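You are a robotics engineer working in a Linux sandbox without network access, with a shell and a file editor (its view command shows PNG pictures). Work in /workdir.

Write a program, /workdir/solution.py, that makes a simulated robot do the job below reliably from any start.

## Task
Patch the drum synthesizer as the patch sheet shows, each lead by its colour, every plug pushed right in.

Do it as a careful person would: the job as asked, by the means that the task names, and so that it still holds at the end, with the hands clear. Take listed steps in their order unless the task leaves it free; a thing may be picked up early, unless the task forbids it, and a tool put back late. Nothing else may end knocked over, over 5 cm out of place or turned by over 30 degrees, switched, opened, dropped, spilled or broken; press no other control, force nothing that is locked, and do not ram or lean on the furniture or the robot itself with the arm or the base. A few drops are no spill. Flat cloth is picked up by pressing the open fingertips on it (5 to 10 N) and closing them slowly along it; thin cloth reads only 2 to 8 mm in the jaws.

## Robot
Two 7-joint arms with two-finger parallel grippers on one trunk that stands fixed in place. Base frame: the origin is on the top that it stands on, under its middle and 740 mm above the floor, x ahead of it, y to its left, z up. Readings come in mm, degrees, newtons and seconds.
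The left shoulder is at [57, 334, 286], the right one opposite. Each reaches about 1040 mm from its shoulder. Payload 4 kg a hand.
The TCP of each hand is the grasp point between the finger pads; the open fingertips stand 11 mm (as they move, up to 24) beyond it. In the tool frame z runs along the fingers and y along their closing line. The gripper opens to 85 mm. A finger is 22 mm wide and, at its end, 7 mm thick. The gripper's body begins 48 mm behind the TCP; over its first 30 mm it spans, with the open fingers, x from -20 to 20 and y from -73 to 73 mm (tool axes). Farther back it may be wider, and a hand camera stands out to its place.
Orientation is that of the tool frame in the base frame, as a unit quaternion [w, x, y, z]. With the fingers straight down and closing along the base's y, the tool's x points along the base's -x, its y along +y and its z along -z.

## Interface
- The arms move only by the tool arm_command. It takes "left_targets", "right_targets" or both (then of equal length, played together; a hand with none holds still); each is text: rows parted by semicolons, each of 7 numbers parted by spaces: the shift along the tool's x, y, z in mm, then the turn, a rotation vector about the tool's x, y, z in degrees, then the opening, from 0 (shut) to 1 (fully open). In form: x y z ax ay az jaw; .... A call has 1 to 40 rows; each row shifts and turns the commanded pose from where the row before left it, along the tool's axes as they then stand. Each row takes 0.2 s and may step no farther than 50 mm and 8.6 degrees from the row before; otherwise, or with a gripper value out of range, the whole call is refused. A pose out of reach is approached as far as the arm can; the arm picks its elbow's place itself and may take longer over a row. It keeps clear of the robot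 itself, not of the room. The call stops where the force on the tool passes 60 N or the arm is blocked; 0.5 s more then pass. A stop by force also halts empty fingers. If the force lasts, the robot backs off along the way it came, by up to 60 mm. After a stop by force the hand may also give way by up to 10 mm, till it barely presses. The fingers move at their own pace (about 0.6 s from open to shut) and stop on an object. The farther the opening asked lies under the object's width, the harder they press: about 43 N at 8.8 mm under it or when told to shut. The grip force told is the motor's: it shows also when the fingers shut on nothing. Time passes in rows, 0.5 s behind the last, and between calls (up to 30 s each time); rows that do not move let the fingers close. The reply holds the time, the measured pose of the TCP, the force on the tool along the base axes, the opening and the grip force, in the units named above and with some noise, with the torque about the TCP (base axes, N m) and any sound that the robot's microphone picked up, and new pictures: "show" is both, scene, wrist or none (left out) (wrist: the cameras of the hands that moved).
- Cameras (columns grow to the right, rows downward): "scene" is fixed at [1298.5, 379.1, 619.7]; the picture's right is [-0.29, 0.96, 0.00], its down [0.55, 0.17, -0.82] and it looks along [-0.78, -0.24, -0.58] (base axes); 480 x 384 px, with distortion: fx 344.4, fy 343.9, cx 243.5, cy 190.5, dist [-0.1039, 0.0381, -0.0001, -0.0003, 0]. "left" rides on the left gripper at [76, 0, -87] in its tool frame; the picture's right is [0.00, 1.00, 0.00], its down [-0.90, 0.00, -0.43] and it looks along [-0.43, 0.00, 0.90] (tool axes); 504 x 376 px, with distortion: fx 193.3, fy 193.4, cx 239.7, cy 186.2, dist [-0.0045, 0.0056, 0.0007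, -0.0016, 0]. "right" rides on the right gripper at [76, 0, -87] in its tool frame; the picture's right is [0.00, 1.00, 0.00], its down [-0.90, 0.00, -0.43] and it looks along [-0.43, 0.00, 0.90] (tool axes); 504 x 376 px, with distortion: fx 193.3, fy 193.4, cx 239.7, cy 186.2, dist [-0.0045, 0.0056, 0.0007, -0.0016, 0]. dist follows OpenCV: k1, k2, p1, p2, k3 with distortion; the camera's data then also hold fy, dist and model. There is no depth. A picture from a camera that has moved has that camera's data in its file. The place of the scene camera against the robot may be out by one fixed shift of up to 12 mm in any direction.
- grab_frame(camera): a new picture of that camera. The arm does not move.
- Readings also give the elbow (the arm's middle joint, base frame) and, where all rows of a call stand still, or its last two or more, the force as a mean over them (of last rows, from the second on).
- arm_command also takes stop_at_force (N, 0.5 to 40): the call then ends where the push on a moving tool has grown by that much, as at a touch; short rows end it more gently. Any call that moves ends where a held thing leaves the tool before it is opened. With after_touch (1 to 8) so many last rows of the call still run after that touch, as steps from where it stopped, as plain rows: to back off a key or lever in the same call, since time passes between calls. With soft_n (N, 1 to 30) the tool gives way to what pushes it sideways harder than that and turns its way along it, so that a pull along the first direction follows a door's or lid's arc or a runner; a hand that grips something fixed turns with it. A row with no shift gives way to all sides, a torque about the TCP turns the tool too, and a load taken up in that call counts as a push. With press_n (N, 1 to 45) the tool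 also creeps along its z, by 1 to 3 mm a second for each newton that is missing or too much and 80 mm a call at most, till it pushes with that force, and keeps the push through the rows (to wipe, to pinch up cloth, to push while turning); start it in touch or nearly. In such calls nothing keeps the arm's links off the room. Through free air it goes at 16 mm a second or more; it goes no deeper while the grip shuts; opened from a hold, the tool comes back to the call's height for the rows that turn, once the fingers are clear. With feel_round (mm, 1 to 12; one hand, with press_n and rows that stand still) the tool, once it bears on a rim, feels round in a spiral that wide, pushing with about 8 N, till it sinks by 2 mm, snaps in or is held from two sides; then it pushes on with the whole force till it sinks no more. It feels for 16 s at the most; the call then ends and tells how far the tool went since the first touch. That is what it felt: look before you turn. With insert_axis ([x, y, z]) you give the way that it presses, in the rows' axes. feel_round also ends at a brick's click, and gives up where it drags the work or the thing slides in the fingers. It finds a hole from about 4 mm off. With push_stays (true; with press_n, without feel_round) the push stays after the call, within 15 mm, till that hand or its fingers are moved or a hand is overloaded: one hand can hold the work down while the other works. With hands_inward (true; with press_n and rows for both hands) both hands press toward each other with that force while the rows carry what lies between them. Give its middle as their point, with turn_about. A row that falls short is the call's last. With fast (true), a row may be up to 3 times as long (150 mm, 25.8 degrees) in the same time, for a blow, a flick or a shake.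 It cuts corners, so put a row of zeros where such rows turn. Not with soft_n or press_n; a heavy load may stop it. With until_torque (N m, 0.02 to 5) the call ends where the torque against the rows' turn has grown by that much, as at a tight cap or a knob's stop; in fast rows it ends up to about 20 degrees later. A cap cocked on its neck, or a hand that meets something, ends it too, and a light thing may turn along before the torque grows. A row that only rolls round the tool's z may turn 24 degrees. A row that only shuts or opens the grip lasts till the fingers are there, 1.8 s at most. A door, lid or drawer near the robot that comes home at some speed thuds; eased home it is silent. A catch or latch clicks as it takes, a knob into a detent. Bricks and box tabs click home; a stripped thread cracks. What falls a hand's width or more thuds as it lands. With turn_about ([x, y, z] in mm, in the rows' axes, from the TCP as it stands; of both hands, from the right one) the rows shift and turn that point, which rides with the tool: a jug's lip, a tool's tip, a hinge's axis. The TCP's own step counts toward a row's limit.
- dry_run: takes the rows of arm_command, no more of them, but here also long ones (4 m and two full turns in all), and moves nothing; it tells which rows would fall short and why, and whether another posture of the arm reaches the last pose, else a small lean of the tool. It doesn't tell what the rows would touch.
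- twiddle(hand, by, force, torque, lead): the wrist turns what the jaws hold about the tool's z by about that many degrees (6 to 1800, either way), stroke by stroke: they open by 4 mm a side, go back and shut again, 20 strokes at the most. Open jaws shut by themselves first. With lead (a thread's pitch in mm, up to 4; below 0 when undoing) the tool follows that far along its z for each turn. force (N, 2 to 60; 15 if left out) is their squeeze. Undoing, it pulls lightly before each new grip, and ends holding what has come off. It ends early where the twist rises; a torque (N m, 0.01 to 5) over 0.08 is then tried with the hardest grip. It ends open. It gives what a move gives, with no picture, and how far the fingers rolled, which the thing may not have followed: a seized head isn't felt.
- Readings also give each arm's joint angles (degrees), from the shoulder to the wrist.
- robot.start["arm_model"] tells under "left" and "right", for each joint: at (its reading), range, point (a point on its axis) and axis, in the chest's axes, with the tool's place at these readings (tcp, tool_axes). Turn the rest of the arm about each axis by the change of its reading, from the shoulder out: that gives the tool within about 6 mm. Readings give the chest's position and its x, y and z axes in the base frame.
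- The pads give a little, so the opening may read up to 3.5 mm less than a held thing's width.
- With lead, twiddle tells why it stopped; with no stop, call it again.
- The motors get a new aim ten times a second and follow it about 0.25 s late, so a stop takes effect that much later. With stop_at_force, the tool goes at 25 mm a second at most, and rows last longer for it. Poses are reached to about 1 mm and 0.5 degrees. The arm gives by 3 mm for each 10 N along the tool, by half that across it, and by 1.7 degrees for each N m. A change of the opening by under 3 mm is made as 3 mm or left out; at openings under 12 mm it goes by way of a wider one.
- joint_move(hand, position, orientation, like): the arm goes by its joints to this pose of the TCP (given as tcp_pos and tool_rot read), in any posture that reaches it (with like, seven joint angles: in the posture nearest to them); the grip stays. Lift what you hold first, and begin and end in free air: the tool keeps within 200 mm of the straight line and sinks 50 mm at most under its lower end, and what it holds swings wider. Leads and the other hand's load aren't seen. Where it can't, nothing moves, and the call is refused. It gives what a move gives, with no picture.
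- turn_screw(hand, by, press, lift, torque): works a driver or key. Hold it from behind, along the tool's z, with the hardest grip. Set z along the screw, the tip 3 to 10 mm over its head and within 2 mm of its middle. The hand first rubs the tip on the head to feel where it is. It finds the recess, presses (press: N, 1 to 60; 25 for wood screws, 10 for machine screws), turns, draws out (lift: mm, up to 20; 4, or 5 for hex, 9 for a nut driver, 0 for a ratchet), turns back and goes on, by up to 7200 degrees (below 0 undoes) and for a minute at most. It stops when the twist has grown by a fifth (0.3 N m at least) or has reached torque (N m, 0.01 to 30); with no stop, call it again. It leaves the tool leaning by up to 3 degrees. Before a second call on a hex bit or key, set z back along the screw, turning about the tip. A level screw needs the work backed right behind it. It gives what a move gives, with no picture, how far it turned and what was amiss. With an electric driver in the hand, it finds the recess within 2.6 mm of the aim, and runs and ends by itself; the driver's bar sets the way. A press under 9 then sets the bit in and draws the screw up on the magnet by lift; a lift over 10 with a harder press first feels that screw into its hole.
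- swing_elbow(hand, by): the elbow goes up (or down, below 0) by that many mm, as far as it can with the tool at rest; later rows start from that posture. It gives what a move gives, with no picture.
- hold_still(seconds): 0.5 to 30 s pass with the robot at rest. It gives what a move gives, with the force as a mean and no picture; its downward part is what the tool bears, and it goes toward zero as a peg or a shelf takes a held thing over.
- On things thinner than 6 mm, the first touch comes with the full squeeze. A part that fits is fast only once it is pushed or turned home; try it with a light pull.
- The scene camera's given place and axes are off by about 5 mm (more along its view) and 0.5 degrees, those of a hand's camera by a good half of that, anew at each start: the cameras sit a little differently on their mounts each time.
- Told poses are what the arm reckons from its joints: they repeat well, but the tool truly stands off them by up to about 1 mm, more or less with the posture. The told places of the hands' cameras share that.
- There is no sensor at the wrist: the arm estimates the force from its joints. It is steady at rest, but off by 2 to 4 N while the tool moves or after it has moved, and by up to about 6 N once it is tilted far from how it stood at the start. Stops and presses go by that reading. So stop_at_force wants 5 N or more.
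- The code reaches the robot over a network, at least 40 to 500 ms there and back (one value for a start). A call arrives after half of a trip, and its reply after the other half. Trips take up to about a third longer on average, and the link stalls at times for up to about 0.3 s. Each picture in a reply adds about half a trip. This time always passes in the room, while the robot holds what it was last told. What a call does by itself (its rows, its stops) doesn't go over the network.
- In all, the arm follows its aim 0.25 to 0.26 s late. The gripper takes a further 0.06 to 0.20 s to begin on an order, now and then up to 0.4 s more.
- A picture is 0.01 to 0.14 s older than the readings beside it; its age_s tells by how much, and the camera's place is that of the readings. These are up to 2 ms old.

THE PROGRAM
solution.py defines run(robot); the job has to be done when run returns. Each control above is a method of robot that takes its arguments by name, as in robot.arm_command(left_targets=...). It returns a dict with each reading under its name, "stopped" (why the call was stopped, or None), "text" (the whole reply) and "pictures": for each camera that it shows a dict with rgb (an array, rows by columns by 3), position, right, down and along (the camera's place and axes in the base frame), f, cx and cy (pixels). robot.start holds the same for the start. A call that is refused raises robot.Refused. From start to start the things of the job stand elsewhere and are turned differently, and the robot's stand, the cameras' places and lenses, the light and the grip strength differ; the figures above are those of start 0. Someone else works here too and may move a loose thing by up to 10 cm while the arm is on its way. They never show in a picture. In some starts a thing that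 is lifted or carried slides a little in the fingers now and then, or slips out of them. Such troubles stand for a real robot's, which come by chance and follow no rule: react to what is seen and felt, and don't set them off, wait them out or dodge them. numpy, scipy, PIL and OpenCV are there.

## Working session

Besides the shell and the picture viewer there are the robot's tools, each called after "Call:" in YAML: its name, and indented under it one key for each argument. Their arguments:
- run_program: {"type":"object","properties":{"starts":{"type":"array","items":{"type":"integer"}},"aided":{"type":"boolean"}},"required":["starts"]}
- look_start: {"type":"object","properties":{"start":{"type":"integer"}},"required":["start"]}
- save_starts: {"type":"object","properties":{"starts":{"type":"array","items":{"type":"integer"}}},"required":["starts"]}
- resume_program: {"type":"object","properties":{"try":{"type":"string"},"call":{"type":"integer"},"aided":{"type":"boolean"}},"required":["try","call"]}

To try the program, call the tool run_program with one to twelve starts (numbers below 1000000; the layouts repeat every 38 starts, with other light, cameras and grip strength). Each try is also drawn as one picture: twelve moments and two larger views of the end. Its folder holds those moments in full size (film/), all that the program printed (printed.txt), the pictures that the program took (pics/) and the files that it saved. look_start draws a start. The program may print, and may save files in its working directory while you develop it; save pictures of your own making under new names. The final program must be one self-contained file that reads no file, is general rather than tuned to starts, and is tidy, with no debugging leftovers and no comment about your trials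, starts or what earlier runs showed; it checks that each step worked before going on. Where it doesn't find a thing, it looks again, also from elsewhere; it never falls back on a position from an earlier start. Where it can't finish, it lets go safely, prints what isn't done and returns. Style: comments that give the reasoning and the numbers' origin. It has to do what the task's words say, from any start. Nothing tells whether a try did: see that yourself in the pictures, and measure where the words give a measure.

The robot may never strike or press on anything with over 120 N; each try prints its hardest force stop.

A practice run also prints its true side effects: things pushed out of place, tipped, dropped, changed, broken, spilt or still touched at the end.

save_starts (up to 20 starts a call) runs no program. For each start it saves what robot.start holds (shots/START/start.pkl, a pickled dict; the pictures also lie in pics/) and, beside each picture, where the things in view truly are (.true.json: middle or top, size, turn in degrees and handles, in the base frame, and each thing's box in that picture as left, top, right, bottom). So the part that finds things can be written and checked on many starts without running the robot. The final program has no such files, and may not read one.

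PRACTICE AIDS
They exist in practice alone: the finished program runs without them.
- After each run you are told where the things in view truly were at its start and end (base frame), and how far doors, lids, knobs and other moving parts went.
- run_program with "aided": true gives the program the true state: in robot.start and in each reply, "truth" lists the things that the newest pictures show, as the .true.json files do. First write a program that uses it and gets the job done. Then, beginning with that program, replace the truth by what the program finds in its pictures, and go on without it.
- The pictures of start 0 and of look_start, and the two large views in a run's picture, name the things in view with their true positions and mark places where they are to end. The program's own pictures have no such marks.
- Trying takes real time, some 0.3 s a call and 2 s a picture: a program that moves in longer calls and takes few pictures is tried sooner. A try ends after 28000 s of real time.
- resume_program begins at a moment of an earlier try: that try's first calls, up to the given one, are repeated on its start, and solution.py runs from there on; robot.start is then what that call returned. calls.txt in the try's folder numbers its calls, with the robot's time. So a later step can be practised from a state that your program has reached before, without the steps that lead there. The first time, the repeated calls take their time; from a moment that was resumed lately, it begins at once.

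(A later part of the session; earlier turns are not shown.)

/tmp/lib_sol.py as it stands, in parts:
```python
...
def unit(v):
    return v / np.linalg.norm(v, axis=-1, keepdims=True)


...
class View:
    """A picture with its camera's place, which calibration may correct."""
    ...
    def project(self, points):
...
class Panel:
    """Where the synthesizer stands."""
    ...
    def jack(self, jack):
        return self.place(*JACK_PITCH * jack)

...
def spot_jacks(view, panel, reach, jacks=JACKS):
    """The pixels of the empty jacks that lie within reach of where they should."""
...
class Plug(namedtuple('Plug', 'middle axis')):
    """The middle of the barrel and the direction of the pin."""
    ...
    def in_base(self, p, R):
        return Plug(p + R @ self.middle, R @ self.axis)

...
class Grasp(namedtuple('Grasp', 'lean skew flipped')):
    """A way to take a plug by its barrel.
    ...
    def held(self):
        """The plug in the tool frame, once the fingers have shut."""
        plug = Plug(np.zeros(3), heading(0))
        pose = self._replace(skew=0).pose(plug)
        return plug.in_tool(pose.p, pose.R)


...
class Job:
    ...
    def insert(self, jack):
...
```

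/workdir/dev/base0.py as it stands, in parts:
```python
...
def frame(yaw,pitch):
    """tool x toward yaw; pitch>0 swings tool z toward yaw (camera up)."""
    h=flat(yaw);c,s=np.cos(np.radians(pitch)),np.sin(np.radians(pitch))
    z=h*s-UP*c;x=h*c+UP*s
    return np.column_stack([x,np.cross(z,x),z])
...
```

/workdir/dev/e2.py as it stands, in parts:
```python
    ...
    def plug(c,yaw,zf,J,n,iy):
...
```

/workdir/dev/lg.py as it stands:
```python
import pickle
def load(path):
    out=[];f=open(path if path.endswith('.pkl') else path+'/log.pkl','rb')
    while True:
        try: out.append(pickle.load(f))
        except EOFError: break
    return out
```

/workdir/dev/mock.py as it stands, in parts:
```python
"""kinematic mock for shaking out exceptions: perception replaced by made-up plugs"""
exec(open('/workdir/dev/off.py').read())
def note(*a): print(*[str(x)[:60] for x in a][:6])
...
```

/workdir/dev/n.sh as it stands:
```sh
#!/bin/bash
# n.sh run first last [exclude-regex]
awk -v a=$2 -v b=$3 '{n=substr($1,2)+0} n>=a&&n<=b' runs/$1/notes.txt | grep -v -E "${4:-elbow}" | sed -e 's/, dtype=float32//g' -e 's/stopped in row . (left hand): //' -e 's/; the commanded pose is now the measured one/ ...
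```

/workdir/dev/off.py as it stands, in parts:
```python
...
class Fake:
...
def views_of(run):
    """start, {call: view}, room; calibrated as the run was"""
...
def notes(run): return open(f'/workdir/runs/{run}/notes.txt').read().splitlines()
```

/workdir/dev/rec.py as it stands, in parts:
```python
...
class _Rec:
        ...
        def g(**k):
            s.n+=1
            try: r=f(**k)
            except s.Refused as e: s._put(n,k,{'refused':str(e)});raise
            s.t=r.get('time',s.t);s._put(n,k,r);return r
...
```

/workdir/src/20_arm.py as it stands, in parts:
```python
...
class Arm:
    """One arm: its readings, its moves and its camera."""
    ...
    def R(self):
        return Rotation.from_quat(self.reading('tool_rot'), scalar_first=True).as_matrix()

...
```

```bash
cd /workdir && cat > dev/t_held.py <<'E'
exec(open('/workdir/dev/off.py').read())
import re
def vecs(l): return [np.array(x.replace(',',' ').split(),float) for x in re.findall(r'\[([^\[\]]*)\]',l)]
cases=[]
for run in sys.argv[1:]:
    st,B,room=views_of(run);calls=sorted(B);grasp=None
    for l in notes(run):
        w=l.split()
        if len(w)<3: continue
        if w[2]=='take': grasp=eval(l[l.index('Grasp('):])
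        if w[2]=='held':
            c=int(w[0][1:]);cs=[k for k in calls if k<=c][-2:];views=[B[k] for k in cs]
            hand=Arm(Fake(st),'left',views[0].rd);V=vecs(l);plug=Plug(V[-2],unit(V[-1]))
            guess=grasp.held().in_base(hand.p,hand.R)
            closing=hand.R[:,1];frame=np.array([guess.axis,closing,np.cross(guess.axis,closing)])
            T=[t for v in views for t in (v.truth or []) if 'plug' in t['name'] and t['centre'][2]>130]
            T=T[0] if T else None
            cases.append(dict(run=run,call=c,colour=w[3],views=views,guess=guess,frame=frame,plug=plug,T=T,p=hand.p,R=hand.R,lean=grasp.lean,panel=room.panel))
            if T: print(run,c,w[3],grasp.lean,'err',frame@(plug.middle+plug.axis*10-T['centre']),'guess err',frame@(guess.middle+guess.axis*10-T['centre']),'tilt fit %.0f guess %.0f'%(np.degrees(np.arccos(-plug.axis[2])),np.degrees(np.arccos(-guess.axis[2]))),T['tilt'])
            else: print(run,c,w[3],'no truth')
print(cases[0]['T'])
for c in cases:
    for v in c['views']: v.rgb=v.rgb.astype(np.float16);v.lens={k:x for k,x in v.lens.items() if k!='rgb'};v.seen=v.seen.astype(np.uint8)
pickle.dump([{k:([x.__dict__ for x in v] if k=='views' else tuple(v) if isinstance(v,Plug) else v.__dict__ if k=='panel' else v) for k,v in c.items()} for c in cases],open('/tmp/held.pkl','wb'))
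E
python dev/t_held.py 018_start{0,4,10,19,25,31}
```

```text
018_start0 47 blue 63 err [-0.9  0.3  0.7] guess err [-0.5  0.5  0.5] tilt fit 1 guess 0 2
018_start0 85 blue 63 err [-1.3  0.8  0.4] guess err [-0.9  0.2  0.2] tilt fit 0 guess 1 1
018_start0 125 green 58 err [0.2 0.1 1.7] guess err [-0.6 -0.3 -0. ] tilt fit 1 guess 0 1
018_start0 168 green 63 err [0.8 0.7 2.3] guess err [ 0.3  0.4 -0.3] tilt fit 5 guess 0 2
018_start0 241 yellow 63 err [0.6 0.7 3.4] guess err [-0.9 -0.  -0.6] tilt fit 1 guess 0 1
018_start0 305 yellow 63 err [1.5 1.  3.3] guess err [0.4 0.1 1.3] tilt fit 2 guess 0 4
018_start0 341 purple no truth
018_start0 381 purple no truth
018_start0 452 red 63 err [ 0.1 -0.4  2.3] guess err [-0.9 -0.7 -1.2] tilt fit 4 guess 0 1
018_start0 537 white 63 err [ 0.2 -0.2 -0.6] guess err [ 1.4 -0.4  0.7] tilt fit 5 guess 0 0
018_start0 604 white 58 err [ 0.6 -0.6  1.5] guess err [ 9.  -1.   0.2] tilt fit 4 guess 0 4
018_start4 47 blue 53 err [-0.1  1.2 -0.4] guess err [-1.   0.2 -2.3] tilt fit 3 guess 0 2
018_start4 86 blue 63 err [ 0.1  0.4 -0.1] guess err [-0.1  0.7 -2.8] tilt fit 6 guess 0 5
018_start4 154 green 53 err [-0.1  0.5  0.4] guess err [-0.8 -0.1 -2.8] tilt fit 1 guess 0 1
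018_start4 193 green 63 err [0.5 0.8 0.9] guess err [ 0.2  0.2 -0.8] tilt fit 3 guess 0 0
018_start4 233 yellow 53 err [-0.3  0.6  0.2] guess err [-0.1 -0.2 -1.8] tilt fit 3 guess 0 1
018_start4 290 purple no truth
018_start4 346 red 63 err [-0.5  1.   0.4] guess err [ 0.   0.2 -1.2] tilt fit 3 guess 0 2
018_start4 516 white 63 err [ 0.2  0.6 -0.2] guess err [-0.   0.3 -2.6] tilt fit 5 guess 0 3
018_start4 559 white 63 err [ 0.5 -0.9 -0.1] guess err [ 0.5 -1.  -4.5] tilt fit 8 guess 0 8
018_start4 843 red 63 err [-1.9  0.4 -1.1] guess err [-4.9  1.6 -4.1] tilt fit 15 guess 0 6
018_start10 47 blue 58 err [-0.8 -0.2 -1.1] guess err [-1.4  0.3 -1. ] tilt fit 7 guess 0 1
018_start10 81 blue 63 err [ 2.2 -0.5  1.1] guess err [-0.6 -0.1  1.9] tilt fit 4 guess 0 5
018_start10 122 green 53 err [-0.7  0.1  1. ] guess err [-0.6 -0.2 -1.6] tilt fit 1 guess 0 3
018_start10 161 green 63 err [-1.4 -0.1  1.3] guess err [-0.7 -0.2  0.4] tilt fit 1 guess 0 1
018_start10 200 yellow 53 err [-0.4  1.3  1.3] guess err [-0.2  0.4 -0.8] tilt fit 2 guess 0 1
018_start10 281 purple no truth
018_start10 339 red 63 err [-0.5 -0.4  1. ] guess err [ 2.  -0.2  0.6] tilt fit 3 guess 0 4
018_start19 48 blue 53 err [ 0.  -0.1  1.2] guess err [-0.3  0.1  0.1] tilt fit 1 guess 0 1
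018_start19 84 blue 63 err [1.1 0.5 2.2] guess err [-0.4  0.3  0.5] tilt fit 6 guess 0 2
018_start19 96 blue 63 err [ 1.1 -0.2  5.8] guess err [5.3 0.3 4.5] tilt fit 1 guess 5 17
018_start19 109 blue 63 err [ 2.9 -1.1  6.8] guess err [ 7.  -0.5  5.5] tilt fit 24 guess 4 32
018_start19 145 green 53 err [-0.2  0.3  0.8] guess err [ 0.5  0.5 -0.4] tilt fit 1 guess 0 1
018_start19 221 yellow 53 err [0.3 0.  2. ] guess err [1.5 0.3 0.6] tilt fit 4 guess 0 1
018_start19 281 yellow 53 err [ 0.8 -0.7  3.1] guess err [ 0.3 -0.1 -0.6] tilt fit 2 guess 0 2
018_start19 321 purple no truth
018_start25 47 blue 58 err [ 0.5 -0.8  2.6] guess err [-1.6  0.2 -1.1] tilt fit 4 guess 0 2
018_start25 85 blue 63 err [ 0.1 -0.3  2.4] guess err [ 0.6 -0.3 -1.3] tilt fit 5 guess 0 2
018_start25 122 green 53 err [-0.6  0.8  1.6] guess err [-0.8  0.1 -1.1] tilt fit 8 guess 0 0
018_start25 160 green 63 err [-0.6 -0.5  1.5] guess err [-0.6  0.1 -1. ] tilt fit 5 guess 0 1
018_start25 198 yellow 53 err [-0.1 -0.2  2.1] guess err [-0.2  0.3 -0.4] tilt fit 8 guess 0 1
018_start25 237 yellow 63 err [ 1.2 -0.6  2.4] guess err [0.9 0.3 0.9] tilt fit 3 guess 0 2
018_start25 245 yellow 63 err [ 1.7 -1.   3.8] guess err [ 1.2 -0.2  0.9] tilt fit 7 guess 3 6
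018_start25 300 purple no truth
018_start25 338 purple no truth
018_start25 375 red 63 err [0.8 0.6 4. ] guess err [ 0.1  0.5 -0.1] tilt fit 2 guess 0 3
018_start25 421 red 63 err [-0.6 -1.2  1.9] guess err [-1.3  0.4 -1.2] tilt fit 5 guess 0 5
018_start31 47 blue 63 err [-0.8 -0.5  0.8] guess err [-0.8  0.1  0.5] tilt fit 1 guess 0 1
018_start31 85 blue 63 err [-1.1 -0.3  0.5] guess err [-0.1  0.2  1.8] tilt fit 1 guess 0 1
018_start31 123 green 53 err [ 0.3 -0.5  1.9] guess err [ 0.6 -0.2 -0.1] tilt fit 1 guess 0 1
018_start31 162 green 63 err [-0.  -0.2  1.3] guess err [-0.7  0.2  0. ] tilt fit 3 guess 0 3
018_start31 199 yellow 58 err [ 1.1 -0.5  4.6] guess err [0.4 0.5 0.7] tilt fit 5 guess 0 0
018_start31 257 purple no truth
018_start31 297 purple no truth
018_start31 334 red 63 err [-0.4 -0.9  1. ] guess err [-0.3 -0.6 -0.4] tilt fit 2 guess 0 1
018_start31 438 white 63 err [ 0.5 -0.4  0.3] guess err [ 0.5 -0.4 -0.5] tilt fit 1 guess 0 1
018_start31 494 white 58 err [ 0.4 -0.5  0.9] guess err [ 6.4 -0.4  0.2] tilt fit 4 guess 0 3
018_start31 503 white 58 err [ 0.1 -0.1  5.1] guess err [6.6 0.  0.4] tilt fit 7 guess 4 1
018_start31 739 yellow 63 err [ 0.2 -0.9  1.4] guess err [-1.9 -0.6  0.8] tilt fit 1 guess 0 5
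{'name': 'synth lead plug', 'centre': [603.0, 101.0, 174.0], 'size': [14.0, 14.0, 68.0], 'yaw': -48.0, 'tilt': 2, 'foot_top_z': [140.0, 209.0]}
```

```bash
cd /workdir && cat > dev/held.py <<'E'
exec(open('/workdir/dev/off.py').read())
def cases(path='/tmp/held.pkl'):
    out=[]
    for c in pickle.load(open(path,'rb')):
        vs=[]
        for d in c['views']:
            v=View.__new__(View);v.__dict__=d;v.rgb=v.rgb.astype(np.float32);v.seen=v.seen.astype(np.float32);vs.append(v)
        c['views']=vs;c['guess']=Plug(*c['guess']);c['plug']=Plug(*c['plug']);c['panel']=Panel(c['panel']['origin'],c['panel']['yaw']);out.append(c)
    return out
def crop(v,centre,half,plugs=(),size=320,gamma=0.7):
    c=v.project(centre).round();x0,y0=c-half
    im=cv2.getRectSubPix((255*np.clip(v.rgb/255,0,1)**gamma).astype(np.uint8),(2*half+1,2*half+1),tuple(map(float,c)))[:,:,::-1]
    im=cv2.resize(im,(size,size),interpolation=cv2.INTER_CUBIC);s=size/(2*half+1)
    for p,col in zip(plugs,((0,255,255),(255,0,255))):
        side=unit(np.cross(p.axis,p.middle-v.position))
        for a,r in ((44,0),(40,3.1),(28,3.1),(16,3.1),(14,7),(0,7),(-14,7)):
            for sg in (-1,1): cv2.circle(im,tuple(((v.project(p.middle+p.axis*a+side*r*sg)-(x0,y0)+0.5)*s).round().astype(int)),1,col,-1)
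    return im
def sheet(ims,cols):
    ims=list(ims)
    while len(ims)%cols: ims.append(ims[0]*0)
    cv2.imwrite('/workdir/v/a.png',np.vstack([np.hstack(ims[i:i+cols]) for i in range(0,len(ims),cols)]))
E
cat > /tmp/a.py <<'E'
exec(open('/workdir/dev/held.py').read())
C=cases();pick=[('0',241),('25',47),('25',122),('25',198),('31',199),('4',516),('10',47),('0',452),('19',84),('31',438)]
ims=[]
for s,n in pick:
    c=[c for c in C if c['run']=='018_start'+s and c['call']==n][0];g=c['guess']
    ims.append(np.vstack([crop(c['views'][0],g.middle+g.axis*10,50,[c['plug'],g],300),crop(c['views'][1],g.middle+g.axis*10,30,[c['plug'],g],300)]))
sheet(ims,5)
E
python /tmp/a.py
```

```text
(no output)
```

View /workdir/v/a.png

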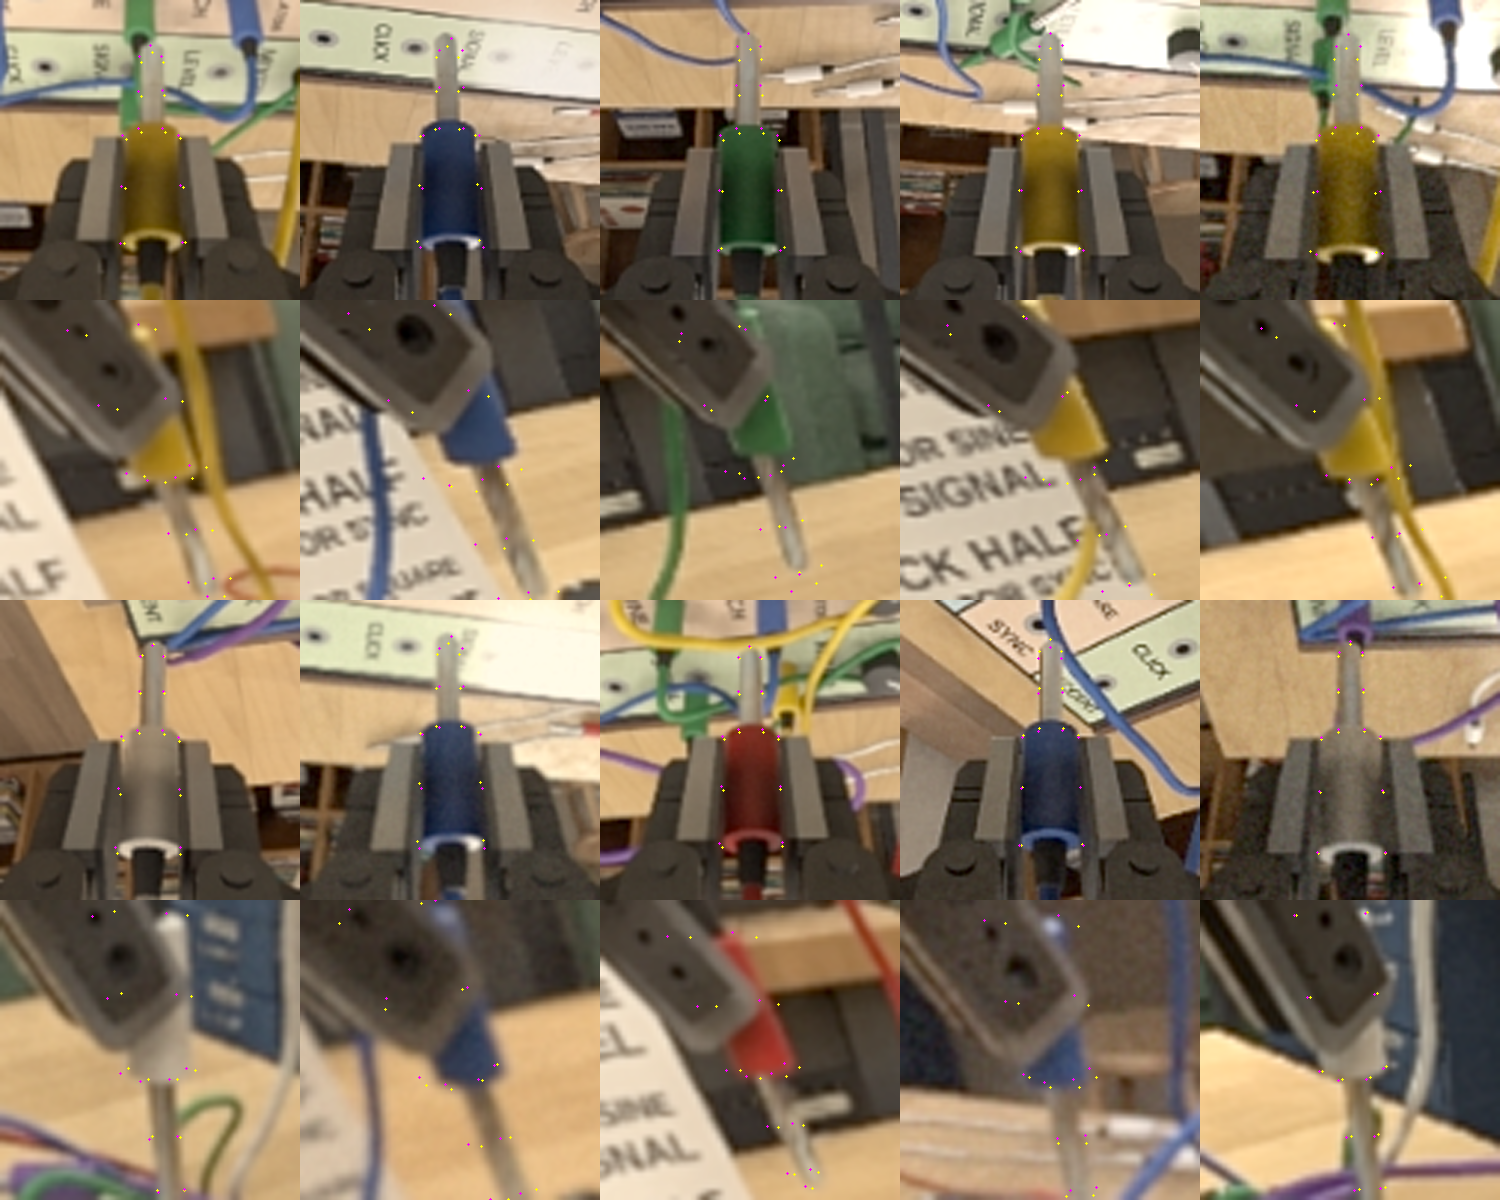

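```bash
cd /workdir && cat > /tmp/a.py <<'E'
exec(open('/workdir/dev/held.py').read())
C=cases()
for s,n in [('0',241),('25',47),('25',122),('25',198),('25',421),('31',199),('4',516),('10',47),('0',452),('19',84),('31',438)]:
    c=[c for c in C if c['run']=='018_start'+s and c['call']==n][0];v=c['views'][1]
    T=[t for t in v.truth if 'plug' in t['name'] and t['centre'][2]>130]
    J=spot_jacks(v,c['panel'],8)
    m=np.array([J[j]-v.project(c['panel'].jack(j)) for j in J])
    print(s,n,'age',v.lens.get('age_s'),'mount',v.mount.round(2),'px',v.project(c['guess'].middle),'jack miss',m.mean(0),'dist',np.round(v.lens['dist'],4),v.lens['f'],v.lens['fy'],np.array(v.rd['left_tcp_pos'])-c['p'],T[:1])
print(v.lens.keys());print(v.truth[:2])
L=load('/workdir/runs/018_start25')
for i in range(40,49): print(i,L[i][0],L[i][2].get('time'),L[i][2].get('left_tcp_pos'),L[i][2].get('right_tcp_pos'),L[i][2].get('right_tool_rot'),[p['position'] for p in L[i][2].get('pictures',{}).values()])
E
python /tmp/a.py; grep panel runs/018_start*/notes.txt | cut -c1-220
```

```text
0 241 age 0.038 mount [-1.7 -1.9  0.8 -0.1 -0.1 -0.1] px [118.3  60.1] jack miss [0.5 0. ] dist [-0.  0.  0. -0.  0.] 193.3 193.4 [-0.1  0.2 -0.2] [{'name': 'synth lead plug', 'centre': [569.0, 133.0, 175.0], 'size': [14.0, 14.0, 68.0], 'yaw': -39.0, 'tilt': 1, 'foot_top_z': [141.0, 210.0]}]
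25 47 age 0.116 mount [-0. -0.  0.  0.  0.  0.] px [109.6  72.8] jack miss [ 2.1 -4.6] dist [-0.  0.  0. -0.  0.] 193.3 193.4 [ 0.   0.2 -0.2] [{'name': 'synth lead plug', 'centre': [612.0, 107.0, 173.0], 'size': [14.0, 14.0, 68.0], 'yaw': -42.0, 'tilt': 2, 'foot_top_z': [139.0, 207.0]}]
25 122 age 0.123 mount [-0. -0.  0.  0.  0.  0.] px [142.9  53.4] jack miss [ 2.  -5.5] dist [-0.  0.  0. -0.  0.] 193.3 193.4 [-0.1  0.3 -0.3] [{'name': 'synth lead plug', 'centre': [617.0, 179.0, 175.0], 'size': [14.0, 14.0, 68.0], 'yaw': -43.0, 'tilt': 0, 'foot_top_z': [141.0, 209.0]}]
25 198 age 0.106 mount [-0. -0.  0.  0.  0.  0.] px [92.1 62.9] jack miss [ 2.  -5.1] dist [-0.  0.  0. -0.  0.] 193.3 193.4 [-0.1 -0.3 -0.2] [{'name': 'synth lead plug', 'centre': [578.0, 138.0, 175.0], 'size': [14.0, 14.0, 68.0], 'yaw': -33.0, 'tilt': 1, 'foot_top_z': [141.0, 209.0]}]
25 421 age 0.112 mount [-0. -0.  0.  0.  0.  0.] px [18.8 64.8] jack miss [ 1.9 -4.8] dist [-0.  0.  0. -0.  0.] 193.3 193.4 [0.  0.5 0. ] [{'name': 'synth lead plug', 'centre': [505.0, 131.0, 173.0], 'size': [14.0, 14.0, 68.0], 'yaw': 27.0, 'tilt': 5, 'foot_top_z': [138.0, 208.0]}]
31 199 age 0.128 mount [ 2.2 -0.3  4.7 -0.1  0.2 -0.1] px [106.   55.2] jack miss [-0.1 -0.2] dist [-0.  0.  0. -0.  0.] 193.3 193.4 [0.  0.1 0.2] [{'name': 'synth lead plug', 'centre': [592.0, 155.0, 174.0], 'size': [14.0, 14.0, 68.0], 'yaw': -38.0, 'tilt': 0, 'foot_top_z': [140.0, 208.0]}]
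4 516 age 0.044 mount [-2.1 -1.  -1.6  0.2  0.2 -0.2] px [193.3  70.1] jack miss [0.3 0.3] dist [-0.  0.  0. -0.  0.] 193.3 193.4 [ 0.3  0.6 -0.4] [{'name': 'synth lead plug', 'centre': [667.0, 96.0, 176.0], 'size': [14.0, 14.0, 68.0], 'yaw': -56.0, 'tilt': 3, 'foot_top_z': [142.0, 210.0]}]
10 47 age 0.027 mount [ 0.5  0.1  1.1 -0.3  0.1  0.1] px [124.3  74.3] jack miss [ 0.  -0.1] dist [-0.  0.  0. -0.  0.] 193.3 193.4 [-0.1  0.3 -0.2] [{'name': 'synth lead plug', 'centre': [612.0, 113.0, 174.0], 'size': [14.0, 14.0, 68.0], 'yaw': -41.0, 'tilt': 1, 'foot_top_z': [139.0, 208.0]}]
0 452 age 0.036 mount [-1.7 -1.9  0.8 -0.1 -0.1 -0.1] px [105.6  53.4] jack miss [ 0.4 -0.1] dist [-0.  0.  0. -0.  0.] 193.3 193.4 [ 0.   0.1 -0.2] [{'name': 'synth lead plug', 'centre': [537.0, 165.0, 174.0], 'size': [14.0, 14.0, 68.0], 'yaw': -52.0, 'tilt': 1, 'foot_top_z': [140.0, 208.0]}]
19 84 age 0.043 mount [-1.1 -0.5  0.7 -0.3 -0.1  0.3] px [169.9  67.4] jack miss [-0.1  0.2] dist [-0.  0.  0. -0.  0.] 193.3 193.4 [ 0.1 -0.1  0. ] [{'name': 'synth lead plug', 'centre': [551.0, 297.0, 174.0], 'size': [14.0, 14.0, 68.0], 'yaw': -82.0, 'tilt': 2, 'foot_top_z': [139.0, 208.0]}]
31 438 age 0.132 mount [ 2.2 -0.3  4.7 -0.1  0.2 -0.1] px [196.1  59.9] jack miss [ 0.2 -0.2] dist [-0.  0.  0. -0.  0.] 193.3 193.4 [ 0.   0.5 -0.3] [{'name': 'synth lead plug', 'centre': [699.0, 134.0, 175.0], 'size': [14.0, 14.0, 68.0], 'yaw': -35.0, 'tilt': 1, 'foot_top_z': [141.0, 210.0]}]
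dict_keys(['position', 'right', 'down', 'along', 'f', 'cx', 'cy', 'fy', 'dist', 'model', 'age_s'])
[{'name': 'synth lead', 'centre': [464.0, 178.0, 56.0], 'corners': [[418.0, 221.0, 31.0], [419.0, 71.0, 18.0], [559.0, 186.0, 97.0], [555.0, 196.0, 123.0]], 'top_z': 123.0}, {'name': 'synth lead plug', 'centre': [559.0, 186.0, 65.0], 'size': [14.0, 14.0, 68.0], 'yaw': -37.0, 'tilt': 0, 'foot_top_z': [31.0, 99.0]}]
40 arm_command 93.6 [502.4, 4.3, 104.8] [745.9, -161.2, 208.1] [-0.413, 0.57, 0.588, 0.399] []
41 dry_run None None None None []
42 dry_run None None None None []
43 arm_command 100.1 [602.5, 93.0, 203.3] [745.9, -161.2, 208.1] [-0.413, 0.57, 0.588, 0.399] []
44 grab_frame None None None None [array([541.2,   0.5, 237.9])]
45 arm_command 103.0 [602.5, 93.2, 203.1] [741.0, -41.7, 139.8] [-0.41, 0.569, 0.591, 0.399] []
46 grab_frame None None None None [array([742.4, -95.7, 241.3])]
47 arm_command 105.8 [602.5, 93.0, 203.0] [746.2, -160.5, 207.9] [-0.414, 0.569, 0.589, 0.396] []
48 arm_command 108.1 [600.7, 93.8, 130.5] [746.3, -160.7, 207.8] [-0.414, 0.569, 0.589, 0.396] []
runs/018_start0/notes.txt:#16 32s panel 0.61 [496.5 123.5  61. ] 46.95 {'left': ([-0.1,  0.1, -1.6, -0.2,  0.1,  0.4]), 'right': ([-1.7, -1.9,  0.8, -0.1, -0.1, -0.1])} 0.11
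runs/018_start10/notes.txt:#16 35s panel 0.71 [507.  139.1  61. ] 44.13 {'left': ([-0.7,  1.6,  3. , -0.2,  0.3,  0.1]), 'right': ([ 0.5,  0.1,  1.1, -0.3,  0.1,  0.1])} 0.10
runs/018_start19/notes.txt:#16 42s panel 0.57 [459.  240.4  61. ] 90.59 {'left': ([-1.2,  1.6, -0.8,  0.1,  0.1,  0.1]), 'right': ([-1.1, -0.5,  0.7, -0.3, -0.1,  0.3])} 0.15
runs/018_start25/notes.txt:#16 49s panel 0.66 [505.3 128.9  61. ] 46.86 {'left': ([-0.7, -0.1,  0.5, -0.3,  0.1,  0.1]), 'right': ([-0., -0.,  0.,  0.,  0.,  0.])} 0.18
runs/018_start31/notes.txt:#16 39s panel 0.70 [521.3 145.7  61. ] 47.13 {'left': ([ 0.3, -0.1,  6.6, -0.2, -0.2,  0.3]), 'right': ([ 2.2, -0.3,  4.7, -0.1,  0.2, -0.1])} 0.14
runs/018_start4/notes.txt:#16 36s panel 0.62 [486.7 114.3  61. ] 44.41 {'left': ([ 3.6,  1.1,  2.5, -0. ,  0.1, -0.1]), 'right': ([-2.1, -1. , -1.6,  0.2,  0.2, -0.2])} 0.16
```

```bash
cd /workdir && for s in 0 4 10 31; do echo "== $s"; dev/n.sh 018_start$s 30 2000 "elbow|grip|seen|take|===|carry|follow|held|stop|hooked|TROUBLE|lay" 125 | cut -d' ' -f1,3-; done
```

```text
== 0
#55 press -1.50 10.40 11.90 [ 2. -0.9] [-10.9 8.8 45. ] None
#57 touch -0.90 [-0.2 1.1 4.2]
#93 press -1.50 10.40 11.50 [2. 0.6] [-9.1 2.7 40.1] heard: snap None
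#95 touch -0.40 [-3.2 0.8 6.6]
#133 press -1.10 10.40 8.60 [ 0.8 -0.2] [-9. 4.8 39.4] heard: snap None
#135 touch -0.60 [-1.7 1.7 5. ]
#176 press -21.00 10.40 14.00 [-0.2 -0.7] [-1. -0.2 2.3] None
#178 touch -21.00 [-0.5 -0.6 -1.3]
#249 press -1.60 10.40 11.50 [2.1 0.2] [-8. 7.3 43.5] heard: snap None
#251 touch -1.20 [-2.5 0. 4.3]
#313 press -1.90 10.40 11.50 [3. 1.1] [-10.2 3.4 39.6] heard: snap None
#349 press -1.50 10.40 11.50 [ 1.2 -0.9] [-13. 4.9 41.3] heard: snap None
#351 touch -0.80 [-3.6 1.1 4.4]
#389 press 8.70 10.40 11.20 [ 0.6 -0.5] [-17.4 5.4 43.7] None
#460 press -1.10 10.40 10.40 [ 0.6 -0.3] [-15.4 4.8 44.5] None
#462 touch -0.30 [-1.6 1.4 1.4]
#545 press -1.10 10.40 11.50 [2.1 0.2] [-8.3 2.6 41. ] heard: snap None
#547 touch -0.70 [-0.7 0.3 3.3]
#612 press -1.10 10.40 11.90 [2.4 0.4] [-9.2 5.6 42.7] heard: snap None
#614 touch -0.50 [-1. -1.1 4.3]
== 4
#55 press -2.50 10.90 12.50 [ 1.9 -1.4] [-10. 3.8 44.7] None
#57 touch -1.20 [-1.2 -0.3 3.6]
#94 press -2.90 10.90 12.50 [ 2.1 -0.3] [-11.6 1. 44.2] heard: snap None
#96 touch -24.80 [ 0.9 -3.8 -0.5]
#162 press -2.60 10.90 10.90 [ 1.7 -0.4] [-6.5 0.7 26.2] heard: snap None
#164 touch -1.80 [ 0.1 -1.8 2.3]
#201 press -3.30 10.40 12.50 [1.6 0.2] [-9.5 -0.4 35.9] heard: snap None
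#203 touch -2.00 [-1.4 -3.1 1.8]
#241 press -27.60 10.40 14.00 [-0.5 -1.6] [ 1.5 -2.1 2.5] None
#243 touch -27.30 [-0.1 -3.3 -0.4]
#298 press -2.20 10.90 12.50 [ 2.1 -2.5] [-11.9 3.9 40.5] heard: snap None
#300 touch -1.70 [-1.3 -1.8 1.9]
#354 press -1.70 10.40 8.10 [1.7 0.2] [-11.6 5.4 44.2] heard: snap None
#356 touch -1.30 [-2.2 1.8 4.1]
#415 recover something holds the hand back
#524 press 7.90 10.40 9.10 [ 0.7 -1. ] [-17.5 6.3 44. ] None
#526 touch -1.50 [-2.1 -1.2 2.4]
#567 press -27.50 14.00 13.50 [-0.1 -1.3] [-2.4 0. 12.8] heard: snap None
#569 touch -27.50 [ 2. -2.8 -2.1]
#846 entry (0, 0) -12.25 [ 1.5 0.8 -3.4] [ 0.8 -0.4 0.1] [ 2.4 -1.5 8.2] None
#853 press -21.90 10.90 10.90 [-0.4 -0.7] [ 1.3 -3.1 1.4] None
#855 touch -7.40 [-0.5 -1. -2.8]
== 10
#55 press -2.00 10.70 11.80 [-0.2 -1.4] [-13.1 5.9 42.1] heard: snap None
#89 press -1.60 10.70 11.80 [ 0.9 -0.2] [-13.3 1. 45.5] None
#91 touch -0.70 [-2.7 1.6 6.3]
#130 press -2.40 10.70 12.60 [1.3 0.7] [-16. 5. 45.7] None
#169 press -2.30 10.40 11.80 [1.7 0.8] [-13.2 2.3 37.3] heard: snap None
#171 touch -0.60 [-4.2 -0.1 5.3]
#208 press -1.60 10.40 12.60 [ 1.5 -1. ] [-12.1 7.6 45.8] None
#210 touch -1.60 [-4.4 1.2 4.5]
#289 press -1.10 10.70 12.60 [ 1. -1.7] [-11.7 3.6 40.4] heard: snap None
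#291 touch -0.60 [-3.7 0.7 3.7]
#347 press -1.60 10.40 11.80 [ 1.1 -1. ] [-12.6 4.7 44.5] None
#349 touch -0.60 [-2.4 1.8 3.5]
== 31
#55 press -1.50 10.70 12.90 [ 1. -1.5] [-10. 5.8 44.5] None
#57 touch -1.30 [0.3 2. 4.7]
#93 press -1.40 10.70 11.80 [2. 0.7] [-10.5 1.9 43.5] heard: snap None
#95 touch -2.20 [-1.4 1. 1.7]
#131 press -2.10 10.70 12.60 [ 0. -1.] [-10.5 6.9 41.1] heard: snap None
#170 press -0.70 10.70 12.90 [6.3 4.4] [-9.2 8.5 39.4] heard: snap None
#172 touch -18.60 [-2.1 1. 2.3]
#207 press -16.60 10.70 12.60 [1.5 0.1] [-8.9 2.5 45.6] None
#209 touch -20.60 [-0.2 -1.4 -0.6]
#265 press -1.80 10.70 11.80 [1.6 0.7] [-13.6 3.6 42.3] heard: snap None
#267 touch -0.20 [-0.6 0.1 3.6]
#305 press 8.40 10.70 12.60 [ 1.5 -0.4] [-16.5 4.2 43.9] None
#342 press -0.80 10.40 8.50 [1. 0.3] [-13.4 3. 44.2] heard: snap None
#344 touch 0.30 [-0.7 0.5 3. ]
#446 press 8.60 10.70 9.60 [ 0.7 -0.4] [-19.6 3.9 44. ] None
#448 touch 9.80 [-2. 0.5 2.3]
#456 comb -1 1.50 False [1.7 1.4 1.9]
#460 press -1.40 10.40 12.90 [ 1.7 -0.7] [-13.7 5.9 39.1] heard: snap None
#462 touch -1.70 [-8.5 4.2 38.5]
#512 press -14.00 10.70 13.30 [ 1.3 -0.3] [-6.2 3.2 27.6] None
#514 touch -14.60 [ 0.9 -0.8 0.9]
#747 press -2.50 10.70 13.30 [1.2 0.4] [-15.8 7.1 42.3] heard: snap None
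#749 touch -0.30 [-3. -2.2 5.5]
```

```bash
cd /workdir && python - <<'E'
import sys;sys.path.insert(0,'dev')
from lg import load
L=load('runs/018_start0')
for i in list(range(170,179))+list(range(386,392))+[313,314]:
    n,k,r=L[i]
    if n=='dry_run': continue
    print(i,{a:(b[:70] if isinstance(b,str) else b) for a,b in k.items()},r['time'],r['left_tcp_pos'],r['left_force'],r['left_moment'],r['left_gripper_width'],r['left_finger_force'],(r['stopped'] or '')[30:80])
print(L[389][2]['text'])
E
```

```text
170 {'left_targets': '0.528 -0.724 -0.421 0.093 0.281 -0.061 0.000;0.000 0.000 0.000 0.000 0', 'stop_at_force': 7.0} 301.9 [626.5, 209.1, 126.3] [-0.2, 0.7, 0.3] [-0.02, 0.13, 0.25] 13.7 42.5 
171 {'left_targets': '0.000 0.000 0.000 0.000 0.000 0.000 0.000;0.000 0.000 0.000 0.000 0.00', 'press_n': 18.0, 'feel_round': 4, 'insert_axis': [0.5341228494548421, -0.0019431372470622987, 0.8454046403396893]} 314.4 [628.1, 211.2, 103.5] [-0.1, -0.7, 1.5] [-0.07, 0.12, 0.33] 13.7 42.3 it sank and bears again, or is held from two sides
172 {'left_targets': '0.000 0.000 0.000 0.000 0.000 0.000 0.235'} 315.4 [628.1, 211.6, 104.0] [0.0, 1.3, 1.9] [-0.18, 0.22, 0.05] 19.1 0.1 
174 {'left_targets': '-3.249 -0.251 -1.311 -1.760 3.679 1.083 0.235;-3.161 -0.147 -1.523 0.0', 'stop_at_force': 7.0} 318.0 [646.0, 214.4, 129.0] [0.2, -0.3, -1.7] [-0.17, 0.1, 0.15] 19.4 0.0 
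175 {'left_targets': '0.000 0.000 0.000 0.000 0.000 0.000 0.124'} 318.9 [646.0, 214.5, 129.0] [0.1, 0.0, -1.5] [-0.17, 0.1, 0.14] 10.4 0.0 
176 {'left_targets': '0.000 0.000 0.000 0.000 0.000 0.000 0.124;0.000 0.000 0.000 0.000 0.00', 'press_n': 45.0} 321.8 [645.7, 213.9, 92.5] [-1.0, -0.2, 2.3] [-0.15, 0.15, 0.17] 14.0 15.1 
177 {'left_targets': '-0.393 0.655 -3.997 0.355 -0.073 0.118 0.124;0.000 0.000 0.000 0.000 0'} 322.7 [645.5, 214.6, 92.4] [0.2, -1.9, -5.4] [-0.09, 0.05, 0.1] 14.0 20.6 
178 {'left_targets': '-0.055 -0.028 -1.871 -0.441 -0.024 -0.000 0.124;-0.056 -0.014 -1.871 -', 'stop_at_force': 7.0} 323.9 [645.4, 214.3, 92.5] [-0.5, -0.6, -1.3] [-0.29, 0.04, 0.08] 14.0 20.3 the force on the tool changed by as much as was as
387 {'left_targets': '-3.288 0.127 -1.392 0.293 3.560 -0.088 0.235;-3.195 0.114 -1.594 0.032', 'stop_at_force': 7.0} 719.6 [712.5, 150.7, 128.8] [-1.0, 0.6, -2.2] [-0.16, 0.19, -0.09] 20.5 0.1 
388 {'left_targets': '0.000 0.000 0.000 0.000 0.000 0.000 0.124'} 720.6 [713.6, 150.9, 129.8] [-1.6, 0.5, -1.3] [-0.21, -0.13, -0.19] 10.4 0.7 
389 {'left_targets': '0.000 0.000 0.000 0.000 0.000 0.000 0.124;0.000 0.000 0.000 0.000 0.00', 'press_n': 45.0} 723.2 [713.7, 151.0, 122.2] [-17.4, 5.4, 43.7] [0.14, 0.55, 0.15] 11.2 38.4 
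390 {'left_targets': '0.418 0.664 -4.006 -0.188 0.553 -0.058 0.124;0.000 0.000 0.000 0.000 0'} 724.0 [713.6, 151.0, 98.3] [1.3, 0.9, 11.5] [-0.13, 0.0, 0.14] 14.0 11.1 the force on the tool passed its limit at 76 N (th
313 {'left_targets': '0.000 0.000 0.000 0.000 0.000 0.000 0.124;0.000 0.000 0.000 0.000 0.00', 'press_n': 45.0} 577.5 [614.9, 247.1, 111.6] [-10.2, 3.4, 39.6] [0.03, 0.47, 0.16] 11.5 36.6 
314 {'left_targets': '3.067 0.686 -4.025 -0.240 0.407 0.057 0.124;0.000 0.000 0.000 0.000 0.'} 578.7 [614.1, 246.9, 113.0] [-7.5, 3.7, 8.6] [-0.01, 0.05, 0.11] 8.6 7.7 the held thing left the tool; the commanded pose i
time: 723.2
left_tcp_pos: [713.7, 151.0, 122.2]
left_tool_rot: [0.005, -0.13, 0.992, -0.001]
left_force: [-17.4, 5.4, 43.7]
left_mean force: [-11.64, 3.46, 28.62]
left_moment: [0.14, 0.55, 0.15]
left_gripper_width: 11.2
left_finger_force: 38.4
left_joint angles: [11.3, 61.4, -13.3, 40.3, 12.1, 78.6, 145.0]
left_elbow: [423.1, 263.0, 488.1]
right_tcp_pos: [717.1, -183.0, 208.9]
right_tool_rot: [-0.412, 0.569, 0.589, 0.399]
right_force: [2.0, -1.3, -1.3]
right_mean force: [1.95, -1.28, -1.36]
right_moment: [0.48, 0.24, 0.07]
right_gripper_width: 85.3
right_finger_force: 0.0
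right_joint angles: [-15.8, 69.6, -11.3, 43.8, 123.4, -90.4, -65.7]
right_elbow: [438.0, -443.0, 434.1]
left joints allow a turn about the tool's z of: [40.0, -340.0]
chest position: [-0.3, -0.2, 286.0]
chest axes: [[1.0, 0.0, 0.0011], [0.0, 1.0, 0.0002], [-0.0011, -0.0002, 1.0]]
```

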